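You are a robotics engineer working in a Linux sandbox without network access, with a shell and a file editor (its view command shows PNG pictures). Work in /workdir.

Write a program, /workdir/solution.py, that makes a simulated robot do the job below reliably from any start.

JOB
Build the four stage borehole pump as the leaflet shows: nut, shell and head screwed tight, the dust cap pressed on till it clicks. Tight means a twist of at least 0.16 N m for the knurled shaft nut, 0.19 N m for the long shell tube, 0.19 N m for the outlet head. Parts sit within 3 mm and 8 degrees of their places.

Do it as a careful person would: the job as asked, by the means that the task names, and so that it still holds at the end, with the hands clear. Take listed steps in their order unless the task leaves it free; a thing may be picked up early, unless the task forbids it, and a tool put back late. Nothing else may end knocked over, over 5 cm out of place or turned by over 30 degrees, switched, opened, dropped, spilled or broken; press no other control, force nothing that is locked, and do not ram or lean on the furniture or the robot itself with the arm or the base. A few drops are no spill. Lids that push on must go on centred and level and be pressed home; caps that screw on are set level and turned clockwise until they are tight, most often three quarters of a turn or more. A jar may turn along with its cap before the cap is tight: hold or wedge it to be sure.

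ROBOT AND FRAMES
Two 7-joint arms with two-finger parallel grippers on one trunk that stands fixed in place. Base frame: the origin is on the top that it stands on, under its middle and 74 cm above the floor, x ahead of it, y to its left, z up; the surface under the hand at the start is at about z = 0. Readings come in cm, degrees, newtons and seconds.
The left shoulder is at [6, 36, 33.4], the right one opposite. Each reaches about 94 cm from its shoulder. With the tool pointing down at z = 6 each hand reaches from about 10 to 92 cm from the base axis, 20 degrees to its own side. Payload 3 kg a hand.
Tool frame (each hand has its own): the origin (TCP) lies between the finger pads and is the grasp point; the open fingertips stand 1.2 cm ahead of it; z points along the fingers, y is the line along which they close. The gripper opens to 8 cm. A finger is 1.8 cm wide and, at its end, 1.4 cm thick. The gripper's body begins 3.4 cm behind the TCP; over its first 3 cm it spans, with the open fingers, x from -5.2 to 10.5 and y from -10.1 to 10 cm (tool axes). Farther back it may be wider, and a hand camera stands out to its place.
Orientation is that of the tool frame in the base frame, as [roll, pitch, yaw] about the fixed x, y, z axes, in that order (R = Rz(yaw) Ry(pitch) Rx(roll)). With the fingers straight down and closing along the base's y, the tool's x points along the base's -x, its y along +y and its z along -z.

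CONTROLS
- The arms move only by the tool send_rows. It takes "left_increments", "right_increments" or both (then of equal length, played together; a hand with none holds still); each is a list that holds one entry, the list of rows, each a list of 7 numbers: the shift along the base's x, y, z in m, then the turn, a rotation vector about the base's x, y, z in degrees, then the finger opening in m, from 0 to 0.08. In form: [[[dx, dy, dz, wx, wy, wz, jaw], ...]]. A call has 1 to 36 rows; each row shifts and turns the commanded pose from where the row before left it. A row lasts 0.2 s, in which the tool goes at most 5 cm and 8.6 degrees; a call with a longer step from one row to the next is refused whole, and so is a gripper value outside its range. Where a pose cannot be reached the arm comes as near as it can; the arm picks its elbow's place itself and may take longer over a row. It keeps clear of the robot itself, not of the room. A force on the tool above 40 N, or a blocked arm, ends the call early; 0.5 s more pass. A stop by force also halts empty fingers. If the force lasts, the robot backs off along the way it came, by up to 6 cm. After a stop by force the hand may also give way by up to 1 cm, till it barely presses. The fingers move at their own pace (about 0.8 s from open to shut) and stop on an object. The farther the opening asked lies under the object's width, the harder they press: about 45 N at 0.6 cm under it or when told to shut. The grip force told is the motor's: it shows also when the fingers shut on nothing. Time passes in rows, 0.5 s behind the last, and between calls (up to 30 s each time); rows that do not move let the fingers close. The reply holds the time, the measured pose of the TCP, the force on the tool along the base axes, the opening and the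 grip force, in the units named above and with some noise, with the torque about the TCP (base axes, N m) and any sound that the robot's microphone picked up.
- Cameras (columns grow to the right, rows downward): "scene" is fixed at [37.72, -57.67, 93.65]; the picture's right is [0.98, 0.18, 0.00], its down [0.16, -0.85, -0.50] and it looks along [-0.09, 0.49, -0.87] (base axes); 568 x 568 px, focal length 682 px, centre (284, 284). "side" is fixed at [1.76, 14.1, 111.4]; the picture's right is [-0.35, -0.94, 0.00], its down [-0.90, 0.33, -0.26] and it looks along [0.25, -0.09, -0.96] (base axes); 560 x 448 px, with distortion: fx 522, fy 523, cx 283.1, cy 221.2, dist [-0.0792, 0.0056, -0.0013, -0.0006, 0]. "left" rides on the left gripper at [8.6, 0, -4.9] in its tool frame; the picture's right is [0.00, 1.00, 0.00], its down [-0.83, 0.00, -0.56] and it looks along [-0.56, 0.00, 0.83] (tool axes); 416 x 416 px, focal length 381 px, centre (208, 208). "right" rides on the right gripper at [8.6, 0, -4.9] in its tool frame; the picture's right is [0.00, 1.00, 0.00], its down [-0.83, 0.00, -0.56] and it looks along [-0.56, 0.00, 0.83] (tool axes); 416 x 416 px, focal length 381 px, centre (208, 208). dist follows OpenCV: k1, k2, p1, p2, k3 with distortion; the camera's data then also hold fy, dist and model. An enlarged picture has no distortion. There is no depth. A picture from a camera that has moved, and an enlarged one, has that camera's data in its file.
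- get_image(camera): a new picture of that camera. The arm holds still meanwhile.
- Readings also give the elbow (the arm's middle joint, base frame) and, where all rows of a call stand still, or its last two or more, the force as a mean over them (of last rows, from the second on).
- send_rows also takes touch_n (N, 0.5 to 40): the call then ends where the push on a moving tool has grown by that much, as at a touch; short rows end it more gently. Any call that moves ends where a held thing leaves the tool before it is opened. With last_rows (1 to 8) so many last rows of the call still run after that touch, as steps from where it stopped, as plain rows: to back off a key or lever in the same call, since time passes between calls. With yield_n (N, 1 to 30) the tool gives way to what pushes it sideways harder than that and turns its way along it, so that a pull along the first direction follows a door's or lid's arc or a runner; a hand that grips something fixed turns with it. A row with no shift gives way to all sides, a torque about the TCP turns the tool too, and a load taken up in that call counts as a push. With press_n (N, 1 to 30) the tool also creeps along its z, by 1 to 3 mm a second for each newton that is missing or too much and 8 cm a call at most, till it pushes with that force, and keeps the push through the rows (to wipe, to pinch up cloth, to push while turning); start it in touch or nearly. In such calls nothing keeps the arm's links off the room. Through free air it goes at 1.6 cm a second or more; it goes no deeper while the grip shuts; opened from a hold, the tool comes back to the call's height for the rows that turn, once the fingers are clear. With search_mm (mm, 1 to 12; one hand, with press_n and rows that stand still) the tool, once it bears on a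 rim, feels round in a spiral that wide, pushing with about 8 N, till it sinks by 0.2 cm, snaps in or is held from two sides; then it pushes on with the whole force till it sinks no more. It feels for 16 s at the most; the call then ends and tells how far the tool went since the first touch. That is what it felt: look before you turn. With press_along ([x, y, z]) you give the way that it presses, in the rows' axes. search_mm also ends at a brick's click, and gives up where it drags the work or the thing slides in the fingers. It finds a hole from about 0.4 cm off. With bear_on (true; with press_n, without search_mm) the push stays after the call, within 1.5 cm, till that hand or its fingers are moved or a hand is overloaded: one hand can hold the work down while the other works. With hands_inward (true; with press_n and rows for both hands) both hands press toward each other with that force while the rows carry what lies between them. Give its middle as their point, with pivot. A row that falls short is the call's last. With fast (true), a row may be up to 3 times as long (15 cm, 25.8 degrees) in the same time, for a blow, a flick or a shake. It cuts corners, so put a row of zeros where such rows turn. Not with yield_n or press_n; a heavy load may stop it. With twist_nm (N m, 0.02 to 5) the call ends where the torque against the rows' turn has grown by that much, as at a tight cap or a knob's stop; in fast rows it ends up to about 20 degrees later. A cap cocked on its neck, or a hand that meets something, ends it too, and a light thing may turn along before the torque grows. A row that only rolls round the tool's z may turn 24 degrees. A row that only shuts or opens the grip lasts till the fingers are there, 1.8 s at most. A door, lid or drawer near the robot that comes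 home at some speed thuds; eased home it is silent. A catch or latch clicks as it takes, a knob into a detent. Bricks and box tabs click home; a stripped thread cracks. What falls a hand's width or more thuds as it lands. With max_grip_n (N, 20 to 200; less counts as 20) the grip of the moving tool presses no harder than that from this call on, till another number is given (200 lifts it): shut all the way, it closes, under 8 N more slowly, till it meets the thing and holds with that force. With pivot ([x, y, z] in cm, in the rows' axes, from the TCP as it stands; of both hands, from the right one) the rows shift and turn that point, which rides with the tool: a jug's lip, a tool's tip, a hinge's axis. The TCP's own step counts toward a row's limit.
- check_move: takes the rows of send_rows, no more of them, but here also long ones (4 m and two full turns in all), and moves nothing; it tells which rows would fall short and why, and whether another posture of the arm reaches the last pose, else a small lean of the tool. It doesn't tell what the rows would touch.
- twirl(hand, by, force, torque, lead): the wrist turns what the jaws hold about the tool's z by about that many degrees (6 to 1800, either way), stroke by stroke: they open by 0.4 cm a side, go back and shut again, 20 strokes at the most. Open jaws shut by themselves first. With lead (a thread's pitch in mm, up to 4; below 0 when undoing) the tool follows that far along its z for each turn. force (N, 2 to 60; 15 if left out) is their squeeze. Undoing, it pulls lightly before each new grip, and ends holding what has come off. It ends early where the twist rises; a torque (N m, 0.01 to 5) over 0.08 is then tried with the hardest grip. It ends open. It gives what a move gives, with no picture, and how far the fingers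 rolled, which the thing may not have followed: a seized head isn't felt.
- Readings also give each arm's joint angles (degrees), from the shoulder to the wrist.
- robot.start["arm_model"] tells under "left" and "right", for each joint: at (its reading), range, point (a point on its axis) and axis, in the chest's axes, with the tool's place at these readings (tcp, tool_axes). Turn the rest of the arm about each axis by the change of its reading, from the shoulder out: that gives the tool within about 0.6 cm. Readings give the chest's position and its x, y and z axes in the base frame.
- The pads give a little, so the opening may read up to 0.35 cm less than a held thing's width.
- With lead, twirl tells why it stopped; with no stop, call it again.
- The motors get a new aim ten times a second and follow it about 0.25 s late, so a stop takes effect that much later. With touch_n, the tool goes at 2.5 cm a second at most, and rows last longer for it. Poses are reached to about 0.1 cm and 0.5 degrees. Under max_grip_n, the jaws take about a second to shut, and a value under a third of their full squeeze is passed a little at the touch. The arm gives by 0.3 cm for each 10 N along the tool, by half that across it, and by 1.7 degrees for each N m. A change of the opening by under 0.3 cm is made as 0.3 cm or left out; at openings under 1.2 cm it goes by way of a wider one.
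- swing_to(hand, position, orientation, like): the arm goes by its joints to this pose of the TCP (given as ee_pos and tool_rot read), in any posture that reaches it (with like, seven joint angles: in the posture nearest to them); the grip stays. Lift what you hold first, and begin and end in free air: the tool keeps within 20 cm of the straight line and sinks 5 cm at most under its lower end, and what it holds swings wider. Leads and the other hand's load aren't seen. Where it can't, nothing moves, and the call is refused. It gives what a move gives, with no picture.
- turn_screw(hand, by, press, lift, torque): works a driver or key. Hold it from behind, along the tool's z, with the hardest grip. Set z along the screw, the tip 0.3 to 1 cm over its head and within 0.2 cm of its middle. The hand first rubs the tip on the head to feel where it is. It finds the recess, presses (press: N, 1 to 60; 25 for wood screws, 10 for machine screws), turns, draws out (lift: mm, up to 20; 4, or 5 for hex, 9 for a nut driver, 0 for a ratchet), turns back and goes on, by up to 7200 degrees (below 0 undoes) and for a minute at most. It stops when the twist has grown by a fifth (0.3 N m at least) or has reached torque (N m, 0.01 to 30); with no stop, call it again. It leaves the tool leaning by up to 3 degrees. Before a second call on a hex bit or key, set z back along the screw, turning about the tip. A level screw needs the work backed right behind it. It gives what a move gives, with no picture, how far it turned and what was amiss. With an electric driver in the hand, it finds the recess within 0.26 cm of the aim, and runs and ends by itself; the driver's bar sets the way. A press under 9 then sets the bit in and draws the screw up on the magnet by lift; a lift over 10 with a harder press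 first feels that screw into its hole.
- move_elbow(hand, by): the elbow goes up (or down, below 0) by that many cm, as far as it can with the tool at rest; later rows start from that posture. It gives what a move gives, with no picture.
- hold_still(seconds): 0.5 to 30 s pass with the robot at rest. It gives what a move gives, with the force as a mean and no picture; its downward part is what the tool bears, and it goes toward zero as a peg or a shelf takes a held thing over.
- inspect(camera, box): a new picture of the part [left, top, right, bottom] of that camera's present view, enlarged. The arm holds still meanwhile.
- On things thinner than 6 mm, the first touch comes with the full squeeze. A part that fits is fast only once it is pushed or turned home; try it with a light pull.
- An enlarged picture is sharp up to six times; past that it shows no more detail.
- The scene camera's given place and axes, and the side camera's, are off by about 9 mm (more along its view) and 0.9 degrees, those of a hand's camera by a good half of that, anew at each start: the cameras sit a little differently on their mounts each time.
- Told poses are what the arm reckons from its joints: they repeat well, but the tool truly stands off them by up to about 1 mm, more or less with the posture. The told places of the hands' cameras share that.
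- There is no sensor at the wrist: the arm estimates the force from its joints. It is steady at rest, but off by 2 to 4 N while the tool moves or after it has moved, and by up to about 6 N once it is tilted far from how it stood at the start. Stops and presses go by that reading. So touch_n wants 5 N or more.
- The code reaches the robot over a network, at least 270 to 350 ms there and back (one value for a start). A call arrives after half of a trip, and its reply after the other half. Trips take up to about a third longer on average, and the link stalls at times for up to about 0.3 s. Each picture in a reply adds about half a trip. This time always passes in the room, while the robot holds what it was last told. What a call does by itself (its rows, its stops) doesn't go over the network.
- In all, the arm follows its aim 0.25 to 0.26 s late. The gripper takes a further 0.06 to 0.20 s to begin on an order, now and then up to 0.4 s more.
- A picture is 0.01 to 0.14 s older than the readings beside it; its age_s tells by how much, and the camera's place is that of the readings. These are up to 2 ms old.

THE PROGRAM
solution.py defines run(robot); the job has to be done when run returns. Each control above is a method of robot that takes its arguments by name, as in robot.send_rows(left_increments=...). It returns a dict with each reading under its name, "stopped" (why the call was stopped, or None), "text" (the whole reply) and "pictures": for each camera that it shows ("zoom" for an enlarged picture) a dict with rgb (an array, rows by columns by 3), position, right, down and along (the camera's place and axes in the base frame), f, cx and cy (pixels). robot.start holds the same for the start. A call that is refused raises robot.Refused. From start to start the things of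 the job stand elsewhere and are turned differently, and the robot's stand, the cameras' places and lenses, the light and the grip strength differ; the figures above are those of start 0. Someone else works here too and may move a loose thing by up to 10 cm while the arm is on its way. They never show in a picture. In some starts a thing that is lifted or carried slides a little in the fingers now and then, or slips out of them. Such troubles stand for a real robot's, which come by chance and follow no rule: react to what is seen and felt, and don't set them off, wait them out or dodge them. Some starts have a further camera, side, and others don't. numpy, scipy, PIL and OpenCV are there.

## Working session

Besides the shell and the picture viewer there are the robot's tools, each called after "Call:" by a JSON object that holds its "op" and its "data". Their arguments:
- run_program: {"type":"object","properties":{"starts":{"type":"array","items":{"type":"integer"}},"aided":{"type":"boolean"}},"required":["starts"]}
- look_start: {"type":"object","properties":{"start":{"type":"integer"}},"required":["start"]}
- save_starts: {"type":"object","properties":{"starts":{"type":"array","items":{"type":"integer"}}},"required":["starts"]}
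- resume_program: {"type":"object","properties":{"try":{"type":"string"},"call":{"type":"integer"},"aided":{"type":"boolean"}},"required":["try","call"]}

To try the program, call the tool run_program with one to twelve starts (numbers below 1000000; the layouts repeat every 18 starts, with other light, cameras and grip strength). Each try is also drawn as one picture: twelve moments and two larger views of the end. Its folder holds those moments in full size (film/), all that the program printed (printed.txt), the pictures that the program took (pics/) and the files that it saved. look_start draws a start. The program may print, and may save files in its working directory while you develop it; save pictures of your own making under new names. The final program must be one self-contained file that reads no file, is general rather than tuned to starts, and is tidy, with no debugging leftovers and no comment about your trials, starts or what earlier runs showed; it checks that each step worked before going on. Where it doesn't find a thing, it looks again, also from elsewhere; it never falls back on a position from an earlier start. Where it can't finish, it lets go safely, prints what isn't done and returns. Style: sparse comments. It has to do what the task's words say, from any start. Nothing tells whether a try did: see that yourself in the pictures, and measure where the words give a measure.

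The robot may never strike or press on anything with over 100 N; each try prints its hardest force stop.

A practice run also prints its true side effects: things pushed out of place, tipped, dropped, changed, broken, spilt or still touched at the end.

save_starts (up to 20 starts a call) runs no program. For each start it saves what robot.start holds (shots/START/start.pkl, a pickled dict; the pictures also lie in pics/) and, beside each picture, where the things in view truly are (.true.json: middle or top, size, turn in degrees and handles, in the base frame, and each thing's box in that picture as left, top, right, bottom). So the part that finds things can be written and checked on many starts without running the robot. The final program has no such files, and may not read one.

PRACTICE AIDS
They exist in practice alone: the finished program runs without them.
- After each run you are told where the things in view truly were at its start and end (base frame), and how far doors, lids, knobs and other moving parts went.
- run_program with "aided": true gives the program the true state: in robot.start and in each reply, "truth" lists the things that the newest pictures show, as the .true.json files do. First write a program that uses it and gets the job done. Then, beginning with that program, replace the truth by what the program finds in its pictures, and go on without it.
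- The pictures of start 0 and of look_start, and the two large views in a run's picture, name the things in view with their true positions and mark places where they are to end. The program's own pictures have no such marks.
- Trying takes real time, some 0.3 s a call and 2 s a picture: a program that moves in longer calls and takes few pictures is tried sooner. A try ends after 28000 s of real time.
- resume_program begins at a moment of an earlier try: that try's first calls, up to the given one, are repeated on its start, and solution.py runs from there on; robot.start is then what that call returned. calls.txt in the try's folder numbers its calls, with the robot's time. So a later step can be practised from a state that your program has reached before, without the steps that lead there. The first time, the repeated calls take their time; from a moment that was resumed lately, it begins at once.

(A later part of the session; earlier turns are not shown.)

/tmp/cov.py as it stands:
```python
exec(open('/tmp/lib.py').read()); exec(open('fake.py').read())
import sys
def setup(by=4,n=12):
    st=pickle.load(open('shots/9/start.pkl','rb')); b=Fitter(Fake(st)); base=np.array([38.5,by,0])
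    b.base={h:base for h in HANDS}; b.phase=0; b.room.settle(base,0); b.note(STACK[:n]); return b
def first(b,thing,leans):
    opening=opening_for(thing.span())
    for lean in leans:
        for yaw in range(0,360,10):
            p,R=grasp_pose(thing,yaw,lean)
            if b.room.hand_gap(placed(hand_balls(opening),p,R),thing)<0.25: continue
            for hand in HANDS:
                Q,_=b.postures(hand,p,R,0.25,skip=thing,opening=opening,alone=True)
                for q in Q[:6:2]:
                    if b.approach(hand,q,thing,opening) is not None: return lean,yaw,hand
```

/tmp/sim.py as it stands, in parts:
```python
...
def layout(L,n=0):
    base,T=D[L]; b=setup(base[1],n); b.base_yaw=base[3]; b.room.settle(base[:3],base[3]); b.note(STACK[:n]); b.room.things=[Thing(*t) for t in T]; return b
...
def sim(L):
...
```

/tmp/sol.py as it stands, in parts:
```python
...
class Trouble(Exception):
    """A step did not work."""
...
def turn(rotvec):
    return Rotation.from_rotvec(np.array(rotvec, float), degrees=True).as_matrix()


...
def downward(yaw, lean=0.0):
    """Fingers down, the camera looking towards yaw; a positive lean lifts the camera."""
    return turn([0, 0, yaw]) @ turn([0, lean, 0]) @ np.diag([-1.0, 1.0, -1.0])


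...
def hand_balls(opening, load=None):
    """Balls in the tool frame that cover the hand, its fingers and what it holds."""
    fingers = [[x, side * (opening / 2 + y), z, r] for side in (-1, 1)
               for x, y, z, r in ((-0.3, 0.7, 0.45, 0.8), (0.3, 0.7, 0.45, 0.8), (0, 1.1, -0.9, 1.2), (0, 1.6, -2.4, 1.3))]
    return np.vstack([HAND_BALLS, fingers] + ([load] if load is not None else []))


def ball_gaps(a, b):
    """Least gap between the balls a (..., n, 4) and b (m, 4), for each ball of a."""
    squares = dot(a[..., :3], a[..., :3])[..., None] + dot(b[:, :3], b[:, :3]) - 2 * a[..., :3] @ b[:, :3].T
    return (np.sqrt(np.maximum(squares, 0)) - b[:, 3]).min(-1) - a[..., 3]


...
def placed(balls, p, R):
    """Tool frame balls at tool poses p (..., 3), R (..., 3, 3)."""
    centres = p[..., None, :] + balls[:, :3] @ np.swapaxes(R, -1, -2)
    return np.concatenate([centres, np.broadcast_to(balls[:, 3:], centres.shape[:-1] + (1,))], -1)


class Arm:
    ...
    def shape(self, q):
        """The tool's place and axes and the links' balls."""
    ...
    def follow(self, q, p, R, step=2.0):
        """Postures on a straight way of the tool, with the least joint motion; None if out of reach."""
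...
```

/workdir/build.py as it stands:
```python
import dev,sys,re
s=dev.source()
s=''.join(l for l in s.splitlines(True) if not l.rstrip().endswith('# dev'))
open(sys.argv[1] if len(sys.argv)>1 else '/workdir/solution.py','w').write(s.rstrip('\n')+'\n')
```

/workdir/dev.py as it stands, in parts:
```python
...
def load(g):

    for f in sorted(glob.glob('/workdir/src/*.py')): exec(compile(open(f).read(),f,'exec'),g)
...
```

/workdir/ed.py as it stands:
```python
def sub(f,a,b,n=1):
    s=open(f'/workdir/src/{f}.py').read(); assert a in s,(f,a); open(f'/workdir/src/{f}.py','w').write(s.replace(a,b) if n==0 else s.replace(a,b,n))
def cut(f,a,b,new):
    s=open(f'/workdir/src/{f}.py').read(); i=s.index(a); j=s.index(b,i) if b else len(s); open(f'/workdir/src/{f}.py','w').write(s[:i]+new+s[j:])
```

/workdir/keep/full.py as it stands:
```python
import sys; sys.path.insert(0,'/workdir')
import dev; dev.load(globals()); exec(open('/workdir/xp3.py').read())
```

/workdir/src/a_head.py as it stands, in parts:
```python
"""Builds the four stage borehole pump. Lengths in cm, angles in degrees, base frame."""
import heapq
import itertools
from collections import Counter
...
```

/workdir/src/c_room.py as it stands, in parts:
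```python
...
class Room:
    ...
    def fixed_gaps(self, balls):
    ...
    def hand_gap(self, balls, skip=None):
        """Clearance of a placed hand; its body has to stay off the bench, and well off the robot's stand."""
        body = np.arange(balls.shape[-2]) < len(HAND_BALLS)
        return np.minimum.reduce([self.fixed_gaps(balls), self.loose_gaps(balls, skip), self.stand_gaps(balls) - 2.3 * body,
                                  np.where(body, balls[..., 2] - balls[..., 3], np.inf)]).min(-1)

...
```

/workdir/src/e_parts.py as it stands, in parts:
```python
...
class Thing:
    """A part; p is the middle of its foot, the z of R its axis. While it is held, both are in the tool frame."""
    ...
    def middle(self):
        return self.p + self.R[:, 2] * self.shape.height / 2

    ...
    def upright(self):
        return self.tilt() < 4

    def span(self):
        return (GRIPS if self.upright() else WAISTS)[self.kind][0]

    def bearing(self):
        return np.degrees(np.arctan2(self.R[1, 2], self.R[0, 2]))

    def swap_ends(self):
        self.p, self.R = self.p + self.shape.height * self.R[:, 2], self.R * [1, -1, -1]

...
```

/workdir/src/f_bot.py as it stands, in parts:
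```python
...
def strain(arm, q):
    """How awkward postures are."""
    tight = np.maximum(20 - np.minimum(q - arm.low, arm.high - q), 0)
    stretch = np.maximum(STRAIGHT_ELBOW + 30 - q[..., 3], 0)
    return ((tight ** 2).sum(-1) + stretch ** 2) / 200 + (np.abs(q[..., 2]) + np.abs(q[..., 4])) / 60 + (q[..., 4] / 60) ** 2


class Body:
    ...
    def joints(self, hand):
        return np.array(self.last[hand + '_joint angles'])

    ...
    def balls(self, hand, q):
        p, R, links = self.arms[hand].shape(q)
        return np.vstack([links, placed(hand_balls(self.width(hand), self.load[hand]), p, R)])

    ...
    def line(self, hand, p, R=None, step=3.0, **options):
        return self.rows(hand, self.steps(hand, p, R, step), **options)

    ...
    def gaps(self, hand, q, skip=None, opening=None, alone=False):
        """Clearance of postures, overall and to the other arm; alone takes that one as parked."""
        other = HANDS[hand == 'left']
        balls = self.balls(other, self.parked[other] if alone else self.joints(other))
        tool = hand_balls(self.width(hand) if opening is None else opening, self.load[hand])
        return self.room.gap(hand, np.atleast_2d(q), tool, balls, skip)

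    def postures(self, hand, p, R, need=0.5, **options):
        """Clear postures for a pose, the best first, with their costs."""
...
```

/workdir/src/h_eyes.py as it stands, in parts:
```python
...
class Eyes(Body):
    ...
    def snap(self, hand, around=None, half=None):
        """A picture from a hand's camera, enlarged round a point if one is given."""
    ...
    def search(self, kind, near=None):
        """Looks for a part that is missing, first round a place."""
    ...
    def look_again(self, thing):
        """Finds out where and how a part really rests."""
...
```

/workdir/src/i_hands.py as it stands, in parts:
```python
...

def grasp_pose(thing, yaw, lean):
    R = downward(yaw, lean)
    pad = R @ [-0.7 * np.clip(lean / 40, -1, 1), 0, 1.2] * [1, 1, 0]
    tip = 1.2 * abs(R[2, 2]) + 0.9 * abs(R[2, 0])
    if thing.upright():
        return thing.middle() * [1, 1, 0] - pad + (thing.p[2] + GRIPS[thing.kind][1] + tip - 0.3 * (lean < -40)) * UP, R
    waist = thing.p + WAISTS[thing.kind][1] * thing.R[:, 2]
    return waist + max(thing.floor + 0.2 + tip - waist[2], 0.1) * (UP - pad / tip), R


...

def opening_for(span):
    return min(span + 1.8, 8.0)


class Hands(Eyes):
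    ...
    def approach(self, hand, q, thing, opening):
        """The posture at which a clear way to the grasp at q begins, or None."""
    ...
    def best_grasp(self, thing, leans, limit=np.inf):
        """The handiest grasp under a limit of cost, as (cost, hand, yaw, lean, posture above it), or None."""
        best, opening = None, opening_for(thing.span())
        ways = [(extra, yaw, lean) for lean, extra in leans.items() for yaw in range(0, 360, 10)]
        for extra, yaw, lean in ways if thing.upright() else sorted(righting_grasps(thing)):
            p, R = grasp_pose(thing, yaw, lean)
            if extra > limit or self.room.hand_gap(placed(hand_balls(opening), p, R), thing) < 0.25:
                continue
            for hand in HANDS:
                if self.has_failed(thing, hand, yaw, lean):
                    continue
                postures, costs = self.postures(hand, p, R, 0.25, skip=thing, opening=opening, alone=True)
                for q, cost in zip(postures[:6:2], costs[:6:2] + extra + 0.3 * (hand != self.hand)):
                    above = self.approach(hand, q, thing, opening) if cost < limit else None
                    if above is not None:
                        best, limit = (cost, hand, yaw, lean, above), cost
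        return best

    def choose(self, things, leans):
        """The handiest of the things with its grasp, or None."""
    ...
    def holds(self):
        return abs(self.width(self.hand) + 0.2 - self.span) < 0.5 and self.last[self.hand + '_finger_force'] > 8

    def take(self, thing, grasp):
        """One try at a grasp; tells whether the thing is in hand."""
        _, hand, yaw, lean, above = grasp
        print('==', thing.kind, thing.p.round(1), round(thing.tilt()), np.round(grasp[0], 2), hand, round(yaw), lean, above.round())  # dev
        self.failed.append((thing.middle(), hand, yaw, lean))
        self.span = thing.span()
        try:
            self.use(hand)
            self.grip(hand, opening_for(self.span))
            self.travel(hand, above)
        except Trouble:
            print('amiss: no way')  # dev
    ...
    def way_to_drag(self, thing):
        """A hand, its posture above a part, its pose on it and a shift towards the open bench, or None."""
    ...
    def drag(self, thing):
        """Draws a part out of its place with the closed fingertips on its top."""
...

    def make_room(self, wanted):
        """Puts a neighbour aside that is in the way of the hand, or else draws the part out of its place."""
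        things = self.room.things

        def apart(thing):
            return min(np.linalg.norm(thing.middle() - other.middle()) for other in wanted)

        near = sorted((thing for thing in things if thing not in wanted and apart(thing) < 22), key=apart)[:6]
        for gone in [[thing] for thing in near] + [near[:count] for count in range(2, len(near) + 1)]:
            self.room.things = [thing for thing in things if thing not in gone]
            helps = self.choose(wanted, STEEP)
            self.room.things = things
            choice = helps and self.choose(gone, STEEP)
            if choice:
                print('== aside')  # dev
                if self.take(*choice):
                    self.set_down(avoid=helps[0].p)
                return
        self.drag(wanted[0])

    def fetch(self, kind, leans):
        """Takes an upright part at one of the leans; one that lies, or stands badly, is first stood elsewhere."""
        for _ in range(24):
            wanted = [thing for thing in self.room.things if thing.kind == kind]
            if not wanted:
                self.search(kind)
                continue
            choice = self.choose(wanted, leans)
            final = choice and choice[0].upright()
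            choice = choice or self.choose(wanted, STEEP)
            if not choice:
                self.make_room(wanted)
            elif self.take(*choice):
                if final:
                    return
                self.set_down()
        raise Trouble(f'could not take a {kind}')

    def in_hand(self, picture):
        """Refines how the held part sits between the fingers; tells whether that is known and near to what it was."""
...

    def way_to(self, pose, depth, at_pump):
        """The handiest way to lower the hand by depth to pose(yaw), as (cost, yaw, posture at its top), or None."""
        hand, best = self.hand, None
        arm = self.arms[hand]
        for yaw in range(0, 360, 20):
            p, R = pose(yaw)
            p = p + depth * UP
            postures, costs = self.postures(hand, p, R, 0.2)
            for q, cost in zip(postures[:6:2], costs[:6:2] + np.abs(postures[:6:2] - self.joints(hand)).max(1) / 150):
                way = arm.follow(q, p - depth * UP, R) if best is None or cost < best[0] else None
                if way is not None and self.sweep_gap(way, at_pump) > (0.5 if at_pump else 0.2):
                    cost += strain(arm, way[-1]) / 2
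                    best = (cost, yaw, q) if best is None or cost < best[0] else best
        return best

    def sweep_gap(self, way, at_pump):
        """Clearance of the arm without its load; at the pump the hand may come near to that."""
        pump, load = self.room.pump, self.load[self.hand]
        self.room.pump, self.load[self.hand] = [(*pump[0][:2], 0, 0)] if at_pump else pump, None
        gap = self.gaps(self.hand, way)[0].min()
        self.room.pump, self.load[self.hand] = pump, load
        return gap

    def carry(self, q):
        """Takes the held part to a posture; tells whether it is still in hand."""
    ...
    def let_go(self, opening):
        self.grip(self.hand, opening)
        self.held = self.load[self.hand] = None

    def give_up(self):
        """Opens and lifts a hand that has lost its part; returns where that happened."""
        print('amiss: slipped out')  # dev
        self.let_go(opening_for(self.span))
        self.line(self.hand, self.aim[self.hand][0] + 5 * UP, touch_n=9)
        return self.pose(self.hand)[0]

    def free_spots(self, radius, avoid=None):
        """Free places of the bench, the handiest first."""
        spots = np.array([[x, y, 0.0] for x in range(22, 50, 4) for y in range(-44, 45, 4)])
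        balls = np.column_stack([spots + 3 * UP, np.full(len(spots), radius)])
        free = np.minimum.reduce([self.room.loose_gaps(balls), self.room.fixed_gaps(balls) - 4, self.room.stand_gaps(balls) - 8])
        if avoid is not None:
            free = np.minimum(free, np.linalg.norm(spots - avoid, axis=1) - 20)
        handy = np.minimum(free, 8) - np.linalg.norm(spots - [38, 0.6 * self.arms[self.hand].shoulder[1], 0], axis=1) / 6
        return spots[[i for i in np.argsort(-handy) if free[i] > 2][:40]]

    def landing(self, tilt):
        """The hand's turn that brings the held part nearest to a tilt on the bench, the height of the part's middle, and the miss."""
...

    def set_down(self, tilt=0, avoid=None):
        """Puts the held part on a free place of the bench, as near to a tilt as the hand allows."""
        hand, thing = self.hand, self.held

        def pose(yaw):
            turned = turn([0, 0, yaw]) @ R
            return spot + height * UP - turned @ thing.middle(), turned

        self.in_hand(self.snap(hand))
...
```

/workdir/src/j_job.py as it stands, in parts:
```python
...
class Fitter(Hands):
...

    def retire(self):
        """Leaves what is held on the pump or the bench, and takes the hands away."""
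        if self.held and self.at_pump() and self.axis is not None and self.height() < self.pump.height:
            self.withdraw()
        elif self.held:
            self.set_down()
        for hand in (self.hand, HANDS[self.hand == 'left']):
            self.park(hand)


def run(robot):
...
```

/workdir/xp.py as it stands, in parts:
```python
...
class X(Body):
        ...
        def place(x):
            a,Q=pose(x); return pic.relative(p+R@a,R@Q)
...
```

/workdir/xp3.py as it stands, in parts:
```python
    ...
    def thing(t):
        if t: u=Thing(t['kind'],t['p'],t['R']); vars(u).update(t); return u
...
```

```bash
cd /workdir && cat > /tmp/why.py <<'E'
exec(open('/tmp/sim.py').read())
def why(b,t,leans,top=6,step=10):
    op=opening_for(t.span()); out=[]
    for lean in leans:
        for yaw in range(0,360,step):
            p,R=grasp_pose(t,yaw,lean); hg=b.room.hand_gap(placed(hand_balls(op),p,R),t)
            if hg<-0.3: continue
            for h in HANDS:
                Q=b.arms[h].postures(p,R,4.0); Q=Q[abs(Q[:,4])<90]
                if len(Q):
                    g=b.gaps(h,Q,t,op,True)[0]; i=g.argmax()
                    out.append((round(g[i],2),round(hg,2),h,yaw,lean,Q[i].round().tolist()))
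    for o in sorted(out,reverse=True)[:top]:
        h=o[2]; q=np.array(o[5]); links=b.arms[h].shape(q)[2]; f=b.room.fixed_gaps(links[7:]); print(o,'link',7+f.argmin(),f.min().round(2),links[7+f.argmin()].round(1),b.approach(h,q,t,op) is not None)
def only(b,keep): b.room.things=[t for t in b.room.things if keep(t)]
E
cat > /tmp/a.py <<'E'
exec(open('/tmp/why.py').read())
b=layout(6,14); only(b,lambda t:t.kind in('nut','tube','head','cap','valve')); print([(t.kind,t.p.round()) for t in b.room.things])
why(b,[t for t in b.room.things if t.kind=='nut'][0],STEEP)
b=layout(9,12); only(b,lambda t:t.kind=='diffuser' and t.p[0]>45); why(b,b.room.things[0],STEEP)
E
python3 /tmp/a.py
```

```text
[('valve', array([ 47., -30.,   0.])), ('nut', array([47., -4.,  0.])), ('cap', array([28.,  7.,  0.])), ('head', array([ 43., -21.,   0.])), ('tube', array([18., -3.,  3.]))]
(np.float64(0.11), np.float64(0.11), 'right', 340, 20, [-2.0, 41.0, 34.0, 121.0, -12.0, 37.0, 58.0]) link 25 2.26 [52.4 -5.8 15.3  5. ] True
(np.float64(0.11), np.float64(0.11), 'left', 340, 20, [-87.0, -70.0, 118.0, 99.0, 66.0, 80.0, -14.0]) link 25 2.46 [52.  -5.4 15.   5. ] True
(np.float64(-0.02), np.float64(-0.02), 'right', 340, 10, [158.0, -55.0, -126.0, 122.0, -57.0, 44.0, 90.0]) link 20 1.6 [ 40.7 -10.9  23.4   5.4] False
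(np.float64(-0.02), np.float64(-0.02), 'left', 340, 10, [-6.0, 59.0, 52.0, 108.0, -53.0, 54.0, 54.0]) link 20 2.94 [41.2  0.9 23.7  5.4] False
(np.float64(-0.03), np.float64(-0.03), 'right', 330, 20, [-85.0, -67.0, 115.0, 117.0, 84.0, 78.0, 14.0]) link 21 2.55 [45.3 -5.  23.8  5.6] True
(np.float64(-0.03), np.float64(-0.03), 'left', 330, 20, [-80.0, -90.0, 102.0, 97.0, 82.0, 96.0, -26.0]) link 25 2.37 [52.  -5.7 14.7  5. ] True
(np.float64(1.18), np.float64(1.18), 'left', 350, 10, [-8.0, 39.0, 37.0, 127.0, -36.0, 36.0, 46.0]) link 20 3.2 [39.9 10.8 23.9  5.4] True
(np.float64(1.05), np.float64(1.05), 'left', 350, 0, [1.0, 34.0, 27.0, 132.0, -43.0, 22.0, 54.0]) link 25 2.39 [47.5  8.2 15.8  5. ] True
(np.float64(1.05), np.float64(1.05), 'left', 340, 10, [-8.0, 39.0, 37.0, 126.0, -38.0, 38.0, 38.0]) link 20 3.42 [40.3 10.9 24.1  5.4] True
(np.float64(1.03), np.float64(1.03), 'left', 340, 0, [-31.0, 57.0, 58.0, 128.0, -77.0, 47.0, 62.0]) link 25 2.36 [47.4  8.4 15.4  5. ] True
(np.float64(0.76), np.float64(0.76), 'right', 340, 20, [-8.0, 68.0, 56.0, 101.0, -46.0, 54.0, 86.0]) link 25 1.72 [52.6  6.2 14.5  5. ] True
(np.float64(0.76), np.float64(0.76), 'left', 340, 20, [149.0, -69.0, -115.0, 116.0, -62.0, 71.0, 50.0]) link 25 2.45 [52.   6.8 15.   5. ] True
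```

```bash
cd /workdir && cat > /tmp/a.py <<'E'
exec(open('/tmp/why.py').read())
b=layout(6,14); only(b,lambda t:t.kind in('nut','tube','head','cap','valve')); t=[t for t in b.room.things if t.kind=='nut'][0]; print(t.p,b.room.pump,b.room.leaflet)
np.set_printoptions(precision=1,suppress=True,linewidth=200)
Y=list(range(-60,61,5)); print(np.array(Y))
for lean in range(-10,41,5):
    print(lean,np.array([b.room.hand_gap(placed(hand_balls(opening_for(t.span())),*grasp_pose(t,y,lean)),t) for y in Y]))
p,R=grasp_pose(t,-20,20); B=placed(hand_balls(4.3),p,R); f=b.room.fixed_gaps(B); print([(i,B[i].round(1),f[i].round(2)) for i in np.argsort(f)[:3]])
E
python3 /tmp/a.py
```

```text
[47.4 -3.9  0. ] [(np.float64(38.5), np.float64(-6.0), 2.85, 7), (np.float64(38.5), np.float64(-6.0), 0.55, 18.2), (np.float64(38.5), np.float64(-6.0), np.float64(1.9500000000000002), np.float64(15.700000000000001)), (np.float64(38.5), np.float64(-6.0), np.float64(2.56), np.float64(15.8)), (np.float64(38.5), np.float64(-6.0), np.float64(2.45), np.float64(17.0))] (np.float64(53.0), np.float64(-28.0), np.float64(16.0))
[-60 -55 -50 -45 -40 -35 -30 -25 -20 -15 -10  -5   0   5  10  15  20  25  30  35  40  45  50  55  60]
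-10 [-3.7 -3.3 -3.  -2.5 -1.9 -1.3 -0.7 -0.2 -0.  -0.2 -1.  -1.7 -2.5 -3.2 -3.4 -3.5 -3.4 -2.7 -2.  -1.2 -0.4 -0.3 -0.3 -0.5 -1.1]
-5 [-2.9 -2.5 -2.  -1.4 -0.8 -0.4 -0.3 -0.2 -0.1 -0.3 -1.1 -1.9 -2.6 -3.2 -3.8 -3.9 -3.4 -2.7 -2.2 -1.4 -0.6 -0.4 -0.4 -0.4 -0.5]
0 [-2.5 -1.8 -1.  -0.4 -0.4 -0.4 -0.4 -0.3 -0.1 -0.5 -1.2 -1.8 -2.6 -3.4 -4.2 -4.4 -3.6 -2.8 -2.1 -1.4 -0.7 -0.4 -0.4 -0.4 -0.7]
5 [-2.  -1.3 -0.6 -0.4 -0.3 -0.3 -0.3 -0.2 -0.1 -0.4 -1.1 -1.9 -2.7 -3.4 -4.2 -4.3 -3.7 -2.9 -2.1 -1.4 -0.6 -0.4 -0.4 -0.6 -0.9]
10 [-1.5 -0.8 -0.5 -0.3 -0.3 -0.2 -0.2 -0.1 -0.  -0.4 -1.1 -1.8 -2.5 -3.2 -3.7 -3.8 -3.4 -2.7 -2.1 -1.4 -0.6 -0.3 -0.5 -0.8 -1.1]
15 [-1.3 -1.1 -0.8 -0.4 -0.3 -0.2 -0.1 -0.1  0.  -0.4 -1.  -1.6 -2.2 -2.7 -3.  -3.1 -2.8 -2.4 -1.8 -1.2 -0.6 -0.4 -0.8 -1.1 -1.3]
20 [-1.6 -1.4 -1.1 -0.8 -0.4 -0.1 -0.   0.   0.1 -0.2 -0.8 -1.3 -1.7 -2.1 -2.3 -2.3 -2.1 -1.8 -1.4 -0.9 -0.4 -0.8 -1.1 -1.4 -1.6]
25 [-1.9 -1.7 -1.4 -1.1 -0.8 -0.4 -0.   0.1  0.2  0.1 -0.4 -0.7 -1.1 -1.3 -1.5 -1.5 -1.4 -1.2 -0.9 -0.5 -0.8 -1.1 -1.4 -1.7 -1.9]
30 [-2.2 -2.  -1.8 -1.5 -1.2 -0.8 -0.4 -0.  -0.2 -0.3 -0.4 -0.5 -0.5 -0.5 -0.6 -0.6 -0.5 -0.4 -0.4 -0.8 -1.2 -1.5 -1.8 -2.  -2.2]
35 [-2.5 -2.3 -2.1 -1.9 -1.7 -1.4 -1.2 -1.  -0.7 -0.8 -0.9 -1.  -1.  -1.  -0.9 -0.8 -0.7 -1.  -1.2 -1.4 -1.7 -1.9 -2.1 -2.3 -2.5]
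40 [-2.8 -2.7 -2.6 -2.5 -2.4 -2.4 -2.3 -2.1 -1.8 -1.5 -1.4 -1.5 -1.5 -1.5 -1.4 -1.5 -1.8 -2.1 -2.3 -2.4 -2.4 -2.5 -2.6 -2.7 -2.8]
[(np.int64(21), array([46.1, -6.5,  1.3,  0.8]), np.float64(0.1)), (np.int64(17), array([41.1, -1.6, 10.5,  2.2]), np.float64(0.35)), (np.int64(20), array([46.6, -6.6,  1.1,  0.8]), np.float64(0.35))]
```

```bash
cd /workdir && grep -h "^calibrated left" runs/03[6-9]*/my/log.txt | cut -c1-70 | awk '{print $0}' | head -20
```

```text
calibrated left [38.48  3.96  0.    0.22 -0.11  0.62  0.1   0.24  0.12
calibrated left [38.48 -5.99 -0.    0.26  0.37  0.01 -0.05  0.35  0.08
calibrated left [38.46 -1.03  0.01  0.24  0.6  -0.01 -0.32 -0.2  -0.2 
calibrated left [38.48 -5.97 -0.    0.2   0.12  0.28 -0.08  0.15 -0.17
calibrated left [38.48  3.96  0.01  0.21 -0.07  0.62  0.1   0.25  0.15
calibrated left [38.48 -5.99 -0.    0.16  0.42 -0.05  0.06  0.38  0.1 
calibrated left [38.51  4.    0.01  0.07  0.09 -0.64 -0.2  -0.29  0.38
calibrated left [38.48 13.96  0.01 -0.15  1.36  0.02 -0.23  0.18 -0.62
calibrated left [38.49  3.99  0.    0.04 -0.32 -0.61  0.23  0.62  0.52
calibrated left [38.43  3.98  0.01 -0.07  0.18 -0.05  0.23 -0.47  0.49
calibrated left [38.53 -6.02  0.01  0.18 -0.33 -0.22 -0.31  0.04  0.27
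calibrated left [38.48 -5.99 -0.    0.18 -0.41  0.09 -0.42 -0.05  0.32
calibrated left [38.49 -5.99  0.01  0.08  0.09 -0.25  0.02 -0.3  -0.18
calibrated left [38.48  3.95  0.    0.16  0.2   0.07 -0.27  0.6  -0.03
calibrated left [38.52 13.96 -0.    0.13  0.1   0.   -0.14 -0.28  0.22
calibrated left [38.48 -0.98  0.    0.3  -0.89  0.28 -0.34  0.07 -0.02
calibrated left [38.45  4.02 -0.    0.03 -0.43 -0.24  0.55 -0.08 -0.26
calibrated left [38.45  3.98  0.    0.04 -0.17 -0.3   0.21 -0.05  0.9 
```

```bash
cd /workdir && cat > /tmp/e.py <<'E'
from ed import *
cut('i_hands',"def grasp_pose(","def opening_for",'''def grasp_pose(thing, yaw, lean, roll=0):
    """The tool pose on a part; one that lies can also be taken with the hand rolled about it."""
    R = downward(yaw, lean)
    pad = R @ [-0.7 * np.clip(lean / 40, -1, 1), 0, 1.2] * [1, 1, 0]
    tip = 1.2 * abs(R[2, 2]) + 0.9 * abs(R[2, 0])
    if thing.upright():
        return thing.middle() * [1, 1, 0] - pad + (thing.p[2] + GRIPS[thing.kind][1] + tip - 0.3 * (lean < -40)) * UP, R
    waist, about = thing.p + WAISTS[thing.kind][1] * thing.R[:, 2], turn(roll * thing.R[:, 2])
    return waist + about @ (max(thing.floor + 0.2 + tip - waist[2], 0.1 + abs(roll) / 50) * (UP - pad / tip)), about @ R


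def righting_grasps(thing):
    """Grasps of a part that is not upright, as (cost, yaw, lean, roll); those cost least that let it be set down the straightest."""
    tilt = thing.tilt()
    low, high = (-60, 90) if thing.kind == 'tube' else (-32, 58)
    sides = itertools.product(range(0, 360, 10), (-1, 1)) if tilt > 175 else [(thing.bearing(), -1), (thing.bearing() + 180, 1)]
    rolls = (0, -12, 12, -22, 22) if thing.kind == 'tube' else (0,)
    for (yaw, sense), lean, roll in itertools.product(sides, (-31, -27, -12, 0, 20, 35, 45, 50, 56), rolls):
        after = lean + sense * tilt
        short = max(low - after, after - high, 0)
        if short < 125 and ball_gaps(placed(HAND_BALLS, *grasp_pose(thing, yaw, lean)), thing.balls()).min() > -0.2:
            yield short / 6 + abs(after) / 60 + abs(roll) / 10 + 0.4 * (not -30 < lean < 48), yaw, lean, roll


''')
sub('i_hands','as (cost, hand, yaw, lean, posture above it), or None','as (cost, hand, yaw, lean, roll, posture above it), or None')
sub('i_hands','''        ways = [(extra, yaw, lean) for lean, extra in leans.items() for yaw in range(0, 360, 10)]
        for extra, yaw, lean in ways if thing.upright() else sorted(righting_grasps(thing)):
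            p, R = grasp_pose(thing, yaw, lean)
''','''        ways = [(extra, yaw, lean, 0) for lean, extra in leans.items() for yaw in range(0, 360, 10)]
        for extra, yaw, lean, roll in ways if thing.upright() else sorted(righting_grasps(thing)):
            p, R = grasp_pose(thing, yaw, lean, roll)
''')
sub('i_hands',"best, limit = (cost, hand, yaw, lean, above), cost","best, limit = (cost, hand, yaw, lean, roll, above), cost")
sub('i_hands',"_, hand, yaw, lean, above = grasp","_, hand, yaw, lean, roll, above = grasp")
sub('i_hands',"round(yaw), lean, above.round())","round(yaw), lean, roll, above.round())")
sub('i_hands','''        p, R = grasp_pose(thing, yaw, lean)
        hover, goal''','''        p, R = grasp_pose(thing, yaw, lean, roll)
        hover, goal''')
import pickle
D=pickle.load(open('/workdir/keep/things.pkl','rb'))
for L in D: D[L][0][3]=0
pickle.dump(D,open('/workdir/keep/things.pkl','wb'))
E
python3 - < /tmp/e.py
cat > /tmp/a.py <<'E'
exec(open('/tmp/why.py').read())
b=layout(9,12); t=[t for t in b.room.things if t.kind=='tube'][0]; only(b,lambda t:t.kind in('tube','nut','bearing','valve','head','cap') or t.kind=='diffuser' and t.p[0]>45)
print([(t.kind,t.middle().round(1)) for t in b.room.things])
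for k in range(2):
  op=opening_for(t.span()); print('end',t.p+12*t.R[:,2])
  for extra,yaw,lean,roll in sorted(righting_grasps(t)):
    p,R=grasp_pose(t,yaw,lean,roll); B=placed(hand_balls(op),p,R); g=b.room.hand_gap(B,t)
    if g>-0.5:
      o=[]
      for h in HANDS:
        Q,c=b.postures(h,p,R,0.25,skip=t,opening=op,alone=True)
        o.append((len(Q),Q[0].round().tolist() if len(Q) else None,[b.approach(h,q,t,op) is not None for q in Q[:6:2]]))
      print(round(extra,1),round(yaw),lean,roll,g.round(2),(B[20:,2]-B[20:,3]).min().round(2),o)
  t.swap_ends()
E
python3 /tmp/a.py
```

```text
[('cap', array([19.1, 18.5,  1. ])), ('nut', array([40.1, 14.2,  0.6])), ('head', array([18.7, -4.6,  2.1])), ('bearing', array([39.3, -6.7,  0.7])), ('valve', array([50.1, -5.6,  2.1])), ('tube', array([48.3, 17.3,  2.7])), ('diffuser', array([47.5,  8.4,  0.5]))]
end [49.47 22.47  2.74]
3.1 77 35 -22 -0.28 0.31 [(0, None, []), (0, None, [])]
3.2 257 -27 -22 0.13 0.31 [(0, None, []), (0, None, [])]
3.5 257 -12 -22 0.73 0.35 [(24, [-18.0, 32.0, 29.0, 154.0, -1.0, -22.0, -100.0], [True, True, True]), (24, [75.0, 62.0, -23.0, 73.0, -5.0, 54.0, -190.0], [True, True, True])]
3.6 257 -31 -22 -0.07 0.31 [(0, None, []), (0, None, [])]
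3.7 257 0 -22 0.76 0.39 [(24, [23.0, 27.0, -5.0, 154.0, 1.0, -23.0, -84.0], [True, True, True]), (24, [74.0, 56.0, -22.0, 87.0, -6.0, 34.0, -190.0], [True, True, True])]
5.0 77 20 -22 0.44 0.32 [(24, [-38.0, 39.0, 44.0, 153.0, 1.0, -18.0, 68.0], [True, True, True]), (24, [73.0, 68.0, -23.0, 59.0, -4.0, 69.0, -10.0], [True, True, True])]
8.7 77 0 -22 0.76 0.39 [(24, [23.0, 27.0, -5.0, 154.0, 1.0, -23.0, 96.0], [True, True, True]), (24, [76.0, 56.0, -24.0, 87.0, -2.0, 34.0, -12.0], [True, True, True])]
end [47.13 12.13  2.74]
1.3 77 -12 0 -0.47 1.53 [(0, None, []), (0, None, [])]
2.2 77 -27 12 -0.35 0.84 [(0, None, []), (0, None, [])]
2.5 77 -12 12 0.71 0.88 [(0, None, []), (0, None, [])]
2.7 77 0 12 0.55 0.93 [(14, [43.0, 26.0, -9.0, 146.0, 10.0, -3.0, 102.0], [False, False, False]), (3, [99.0, 58.0, -49.0, 107.0, 52.0, 36.0, -54.0], [False, False])]
2.8 -103 20 0 -0.42 1.51 [(0, None, []), (0, None, [])]
3.1 -103 35 22 -0.47 0.31 [(0, None, []), (0, None, [])]
3.3 77 -27 22 0.45 0.31 [(0, None, []), (0, None, [])]
3.5 77 -12 22 -0.07 0.35 [(0, None, []), (0, None, [])]
3.6 77 -31 22 0.11 0.31 [(0, None, []), (0, None, [])]
4.0 -103 20 12 0.93 0.85 [(0, None, []), (0, None, [])]
5.0 -103 20 22 0.43 0.32 [(0, None, []), (0, None, [])]
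7.7 -103 0 12 0.93 0.93 [(24, [42.0, 26.0, -10.0, 146.0, 1.0, -3.0, -70.0], [True, True, True]), (0, None, [])]
8.7 -103 0 22 0.39 0.39 [(24, [52.0, 29.0, -18.0, 150.0, 1.0, -18.0, -66.0], [True, True, True]), (0, None, [])]
```

```bash
cd /workdir && cat > /tmp/e.py <<'E'
from ed import *
sub('a_head',"import heapq\n","import functools\nimport heapq\n")
cut('i_hands',"    def way_to(self","    def sweep_gap",'''    def way_to(self, pose, depth, at_pump, surcharge=lambda yaw: 0):
        """The handiest way to lower the hand by depth to pose(yaw), as (cost, yaw, posture at its top), or None."""
        hand, best, limit = self.hand, None, np.inf
        arm = self.arms[hand]
        for yaw in range(0, 360, 20):
            p, R = pose(yaw)
            p = p + depth * UP
            postures, costs = self.postures(hand, p, R, 0.2)
            for q, cost in zip(postures[:6:2], costs[:6:2] + np.abs(postures[:6:2] - self.joints(hand)).max(1) / 150):
                way = arm.follow(q, p - depth * UP, R) if cost < limit else None
                if way is not None and self.sweep_gap(way, at_pump) > (0.5 if at_pump else 0.2):
                    cost += strain(arm, way[-1]) / 2 + surcharge(yaw)
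                    if cost < limit:
                        best, limit = (cost, yaw, q), cost
        return best

''')
cut('i_hands',"    def set_down(self",None,'''    def left_at(self, p, R, reversed_):
        """The held part as it rests when let go at a tool pose; of one that is being reversed, the far end is the top."""
        held = self.held
        thing = Thing(held.kind, p + R @ held.p, R @ held.R)
        thing.either_way = held.either_way and not reversed_
        if reversed_:
            thing.swap_ends()
        return thing

    def retaking_cost(self, thing, leans):
        load, self.load[self.hand] = self.load[self.hand], None
        choice = self.choose([thing], leans)
        self.load[self.hand] = load
        return choice[1][0] if choice else 12

    def set_down(self, tilt=0, leans=STEEP, avoid=None):
        """Puts the held part where it can be taken again at one of the leans, as near to a tilt as the hand allows."""
        hand, thing = self.hand, self.held

        def pose(yaw):
            turned = turn([0, 0, yaw]) @ R
            return spot + height * UP - turned @ thing.middle(), turned

        self.in_hand(self.snap(hand))
        R, height, miss = self.landing(tilt)
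        ways = []
        for rank, spot in enumerate(self.free_spots(max(thing.shape.radius, thing.shape.height / 2 * (tilt + miss > 10)), avoid)):
            again = functools.cache(lambda yaw: self.retaking_cost(self.left_at(*pose(yaw), tilt > 0), leans) if miss < 3 else 0)
            way = self.way_to(pose, 5, False, lambda yaw: again(yaw * (tilt > 0)))
            ways += [(way[0] + rank / 10, spot, *way[1:])] if way else []
            if ways and min(way[0] for way in ways) < 3.5 + rank / 5:
                break
        if not ways:
            raise Trouble(f'no place for the {thing.kind}')
        _, spot, yaw, above = min(ways, key=lambda way: way[0])
        if self.carry(above):
            self.in_hand(self.snap(hand))
            R, height, miss = self.landing(tilt)
            p, R = pose(yaw)
            print('set down', thing.kind, spot, 'tilt', round(np.degrees(np.arccos(np.clip(R[2] @ thing.R[:, 2], -1, 1)))), 'miss', round(miss, 1), 'cost', round(_, 1))  # dev
            self.line(hand, p + 1.2 * UP, R, 1.0, touch_n=9)
        if not self.holds():
            return self.search(thing.kind, self.give_up())
        self.line(hand, p - 0.6 * (miss < 3) * UP, R, 0.2, touch_n=6)
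        thing = self.left_at(p, R, tilt > 0)
        self.let_go(opening_for(self.span))
        self.line(hand, p + 5 * UP, step=1.0)
        self.room.things.append(thing)
        if miss >= 3:
            self.look_again(thing)
''')
sub('i_hands','''                if final:
                    return
                self.set_down()
''','''                if final:
                    return
                self.set_down(leans=leans)
''')
sub('j_job','''        elif self.held:
            self.set_down()
        for hand''','''        elif self.held:
            try:
                self.set_down()
            except Trouble:
                self.lower_in_place()
        for hand''')
sub('j_job','''    def retire(self):''','''    def lower_in_place(self):
        hand, (p, _) = self.hand, self.aim[self.hand]
        if self.held:
            self.line(hand, p * [1, 1, 0], step=0.4, touch_n=6)
            self.let_go(opening_for(self.span))
            self.line(hand, p, step=1.0, touch_n=9)

    def retire(self):''')
E
python3 - < /tmp/e.py
cat > /tmp/a.py <<'E'
exec(open('/tmp/sim.py').read())
for L in (0,6,7,9): sim(L)
E
python3 /tmp/a.py
```

```text
0 26s NONE diffuser [[19.4, 36.0]]; tube [34.0, 36.0] c1.4 l y20 l35
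6 35s tube [18.0, 4.0] c1.8 l y94 l-27
7 28s tube [44.0, 28.0] c2.3 l y29 l0; regrasp valve [12.0, 2.0] c1.8 r y230 l-20
9 29s NONE diffuser [[47.5, 8.4]]; regrasp nut [40.0, 14.0] c2.3 r y140 l32; tube [48.0, 17.0] c5.2 r y257 l-12; regrasp cap [19.0, 19.0] c0.9 r y90 l-20
```

```bash
cd /workdir && cat > /tmp/e.py <<'E'
from ed import *
cut('i_hands',"    def make_room(self","    def fetch(self",'''    def blockers(self, wanted):
        """The fewest neighbours that have to go for one of the parts to be taken; none if that would not help."""
        things = self.room.things

        def apart(thing):
            return min(np.linalg.norm(thing.middle() - other.middle()) for other in wanted)

        def helps(gone):
            self.room.things = [thing for thing in things if thing not in gone]
            choice = self.choose(wanted, STEEP)
            self.room.things = things
            return choice is not None

        near = sorted((thing for thing in things if thing not in wanted and apart(thing) < 24), key=apart)
        gone = [thing for thing in near if self.choose([thing], STEEP)]
        if not helps(gone):
            return []
        for thing in gone[::-1]:
            if helps([other for other in gone if other is not thing]):
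                gone.remove(thing)
        return gone

    def make_room(self, wanted):
        """Puts a neighbour aside that is in the way of the hand, or else draws the part out of its place."""
        choice = self.choose(self.blockers(wanted), STEEP)
        print('== aside')  # dev
        if choice is None:
            self.drag(wanted[0])
        elif self.take(*choice):
            self.set_down(avoid=np.array([thing.p for thing in wanted]))

''')
sub('i_hands','''        if avoid is not None:
            free = np.minimum(free, np.linalg.norm(spots - avoid, axis=1) - 20)
''','''        for place in avoid:
            free = np.minimum(free, np.linalg.norm(spots - place, axis=1) - 20)
''')
sub('i_hands','def free_spots(self, radius, avoid=None):','def free_spots(self, radius, avoid):')
sub('i_hands','leans=STEEP, avoid=None):','leans=STEEP, avoid=()):')
sub('i_hands','self.set_down(avoid=np.array([thing.p for thing in wanted]))','self.set_down(avoid=[thing.p for thing in wanted])')
E
python3 - < /tmp/e.py
cat > /tmp/a.py <<'E'
exec(open('/tmp/why.py').read())
for L,x in ((9,47.5),(0,19.4)):
    b=layout(L,12); only(b,lambda t:t.kind in('tube','nut','bearing','valve','head','cap') or t.kind=='diffuser' and abs(t.p[0]-x)<.3)
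    t0=time.time(); w=[t for t in b.room.things if t.kind=='diffuser']; print(L,b.choose(w,STEEP) is not None,[(t.kind,t.middle().round()) for t in b.blockers(w)],time.time()-t0)
    why(b,w[0],STEEP,3)
    print(b.way_to_drag(w[0]))
E
python3 /tmp/a.py
```

```text
9 False [('tube', array([48., 17.,  3.]))] 3.3164849281311035
None
0 False [('tube', array([34., 36.,  3.]))] 4.232224225997925
(np.float64(0.56), np.float64(0.56), 'right', 140, -27, [45.0, 64.0, 38.0, 87.0, -14.0, 29.0, -66.0]) link 16 13.71 [27.4  5.6 34.8  6. ] False
(np.float64(0.21), np.float64(0.21), 'right', 140, -20, [-142.0, -73.0, -130.0, 83.0, -46.0, 40.0, -46.0]) link 16 9.64 [30.1  4.7 31.7  6. ] False
(np.float64(-0.21), np.float64(-0.21), 'right', 140, -31, [-151.0, -81.0, -121.0, 85.0, -50.0, 36.0, -50.0]) link 16 5.08 [33.7  1.8 28.2  6. ] True
None
```

```bash
cd /workdir && python3 build.py /tmp/sol.py && python3 -m py_compile /tmp/sol.py && cp keep/full.py solution.py && rm -rf keep/src_044 && cp -r src keep/src_044
```

```text
(no output)
```

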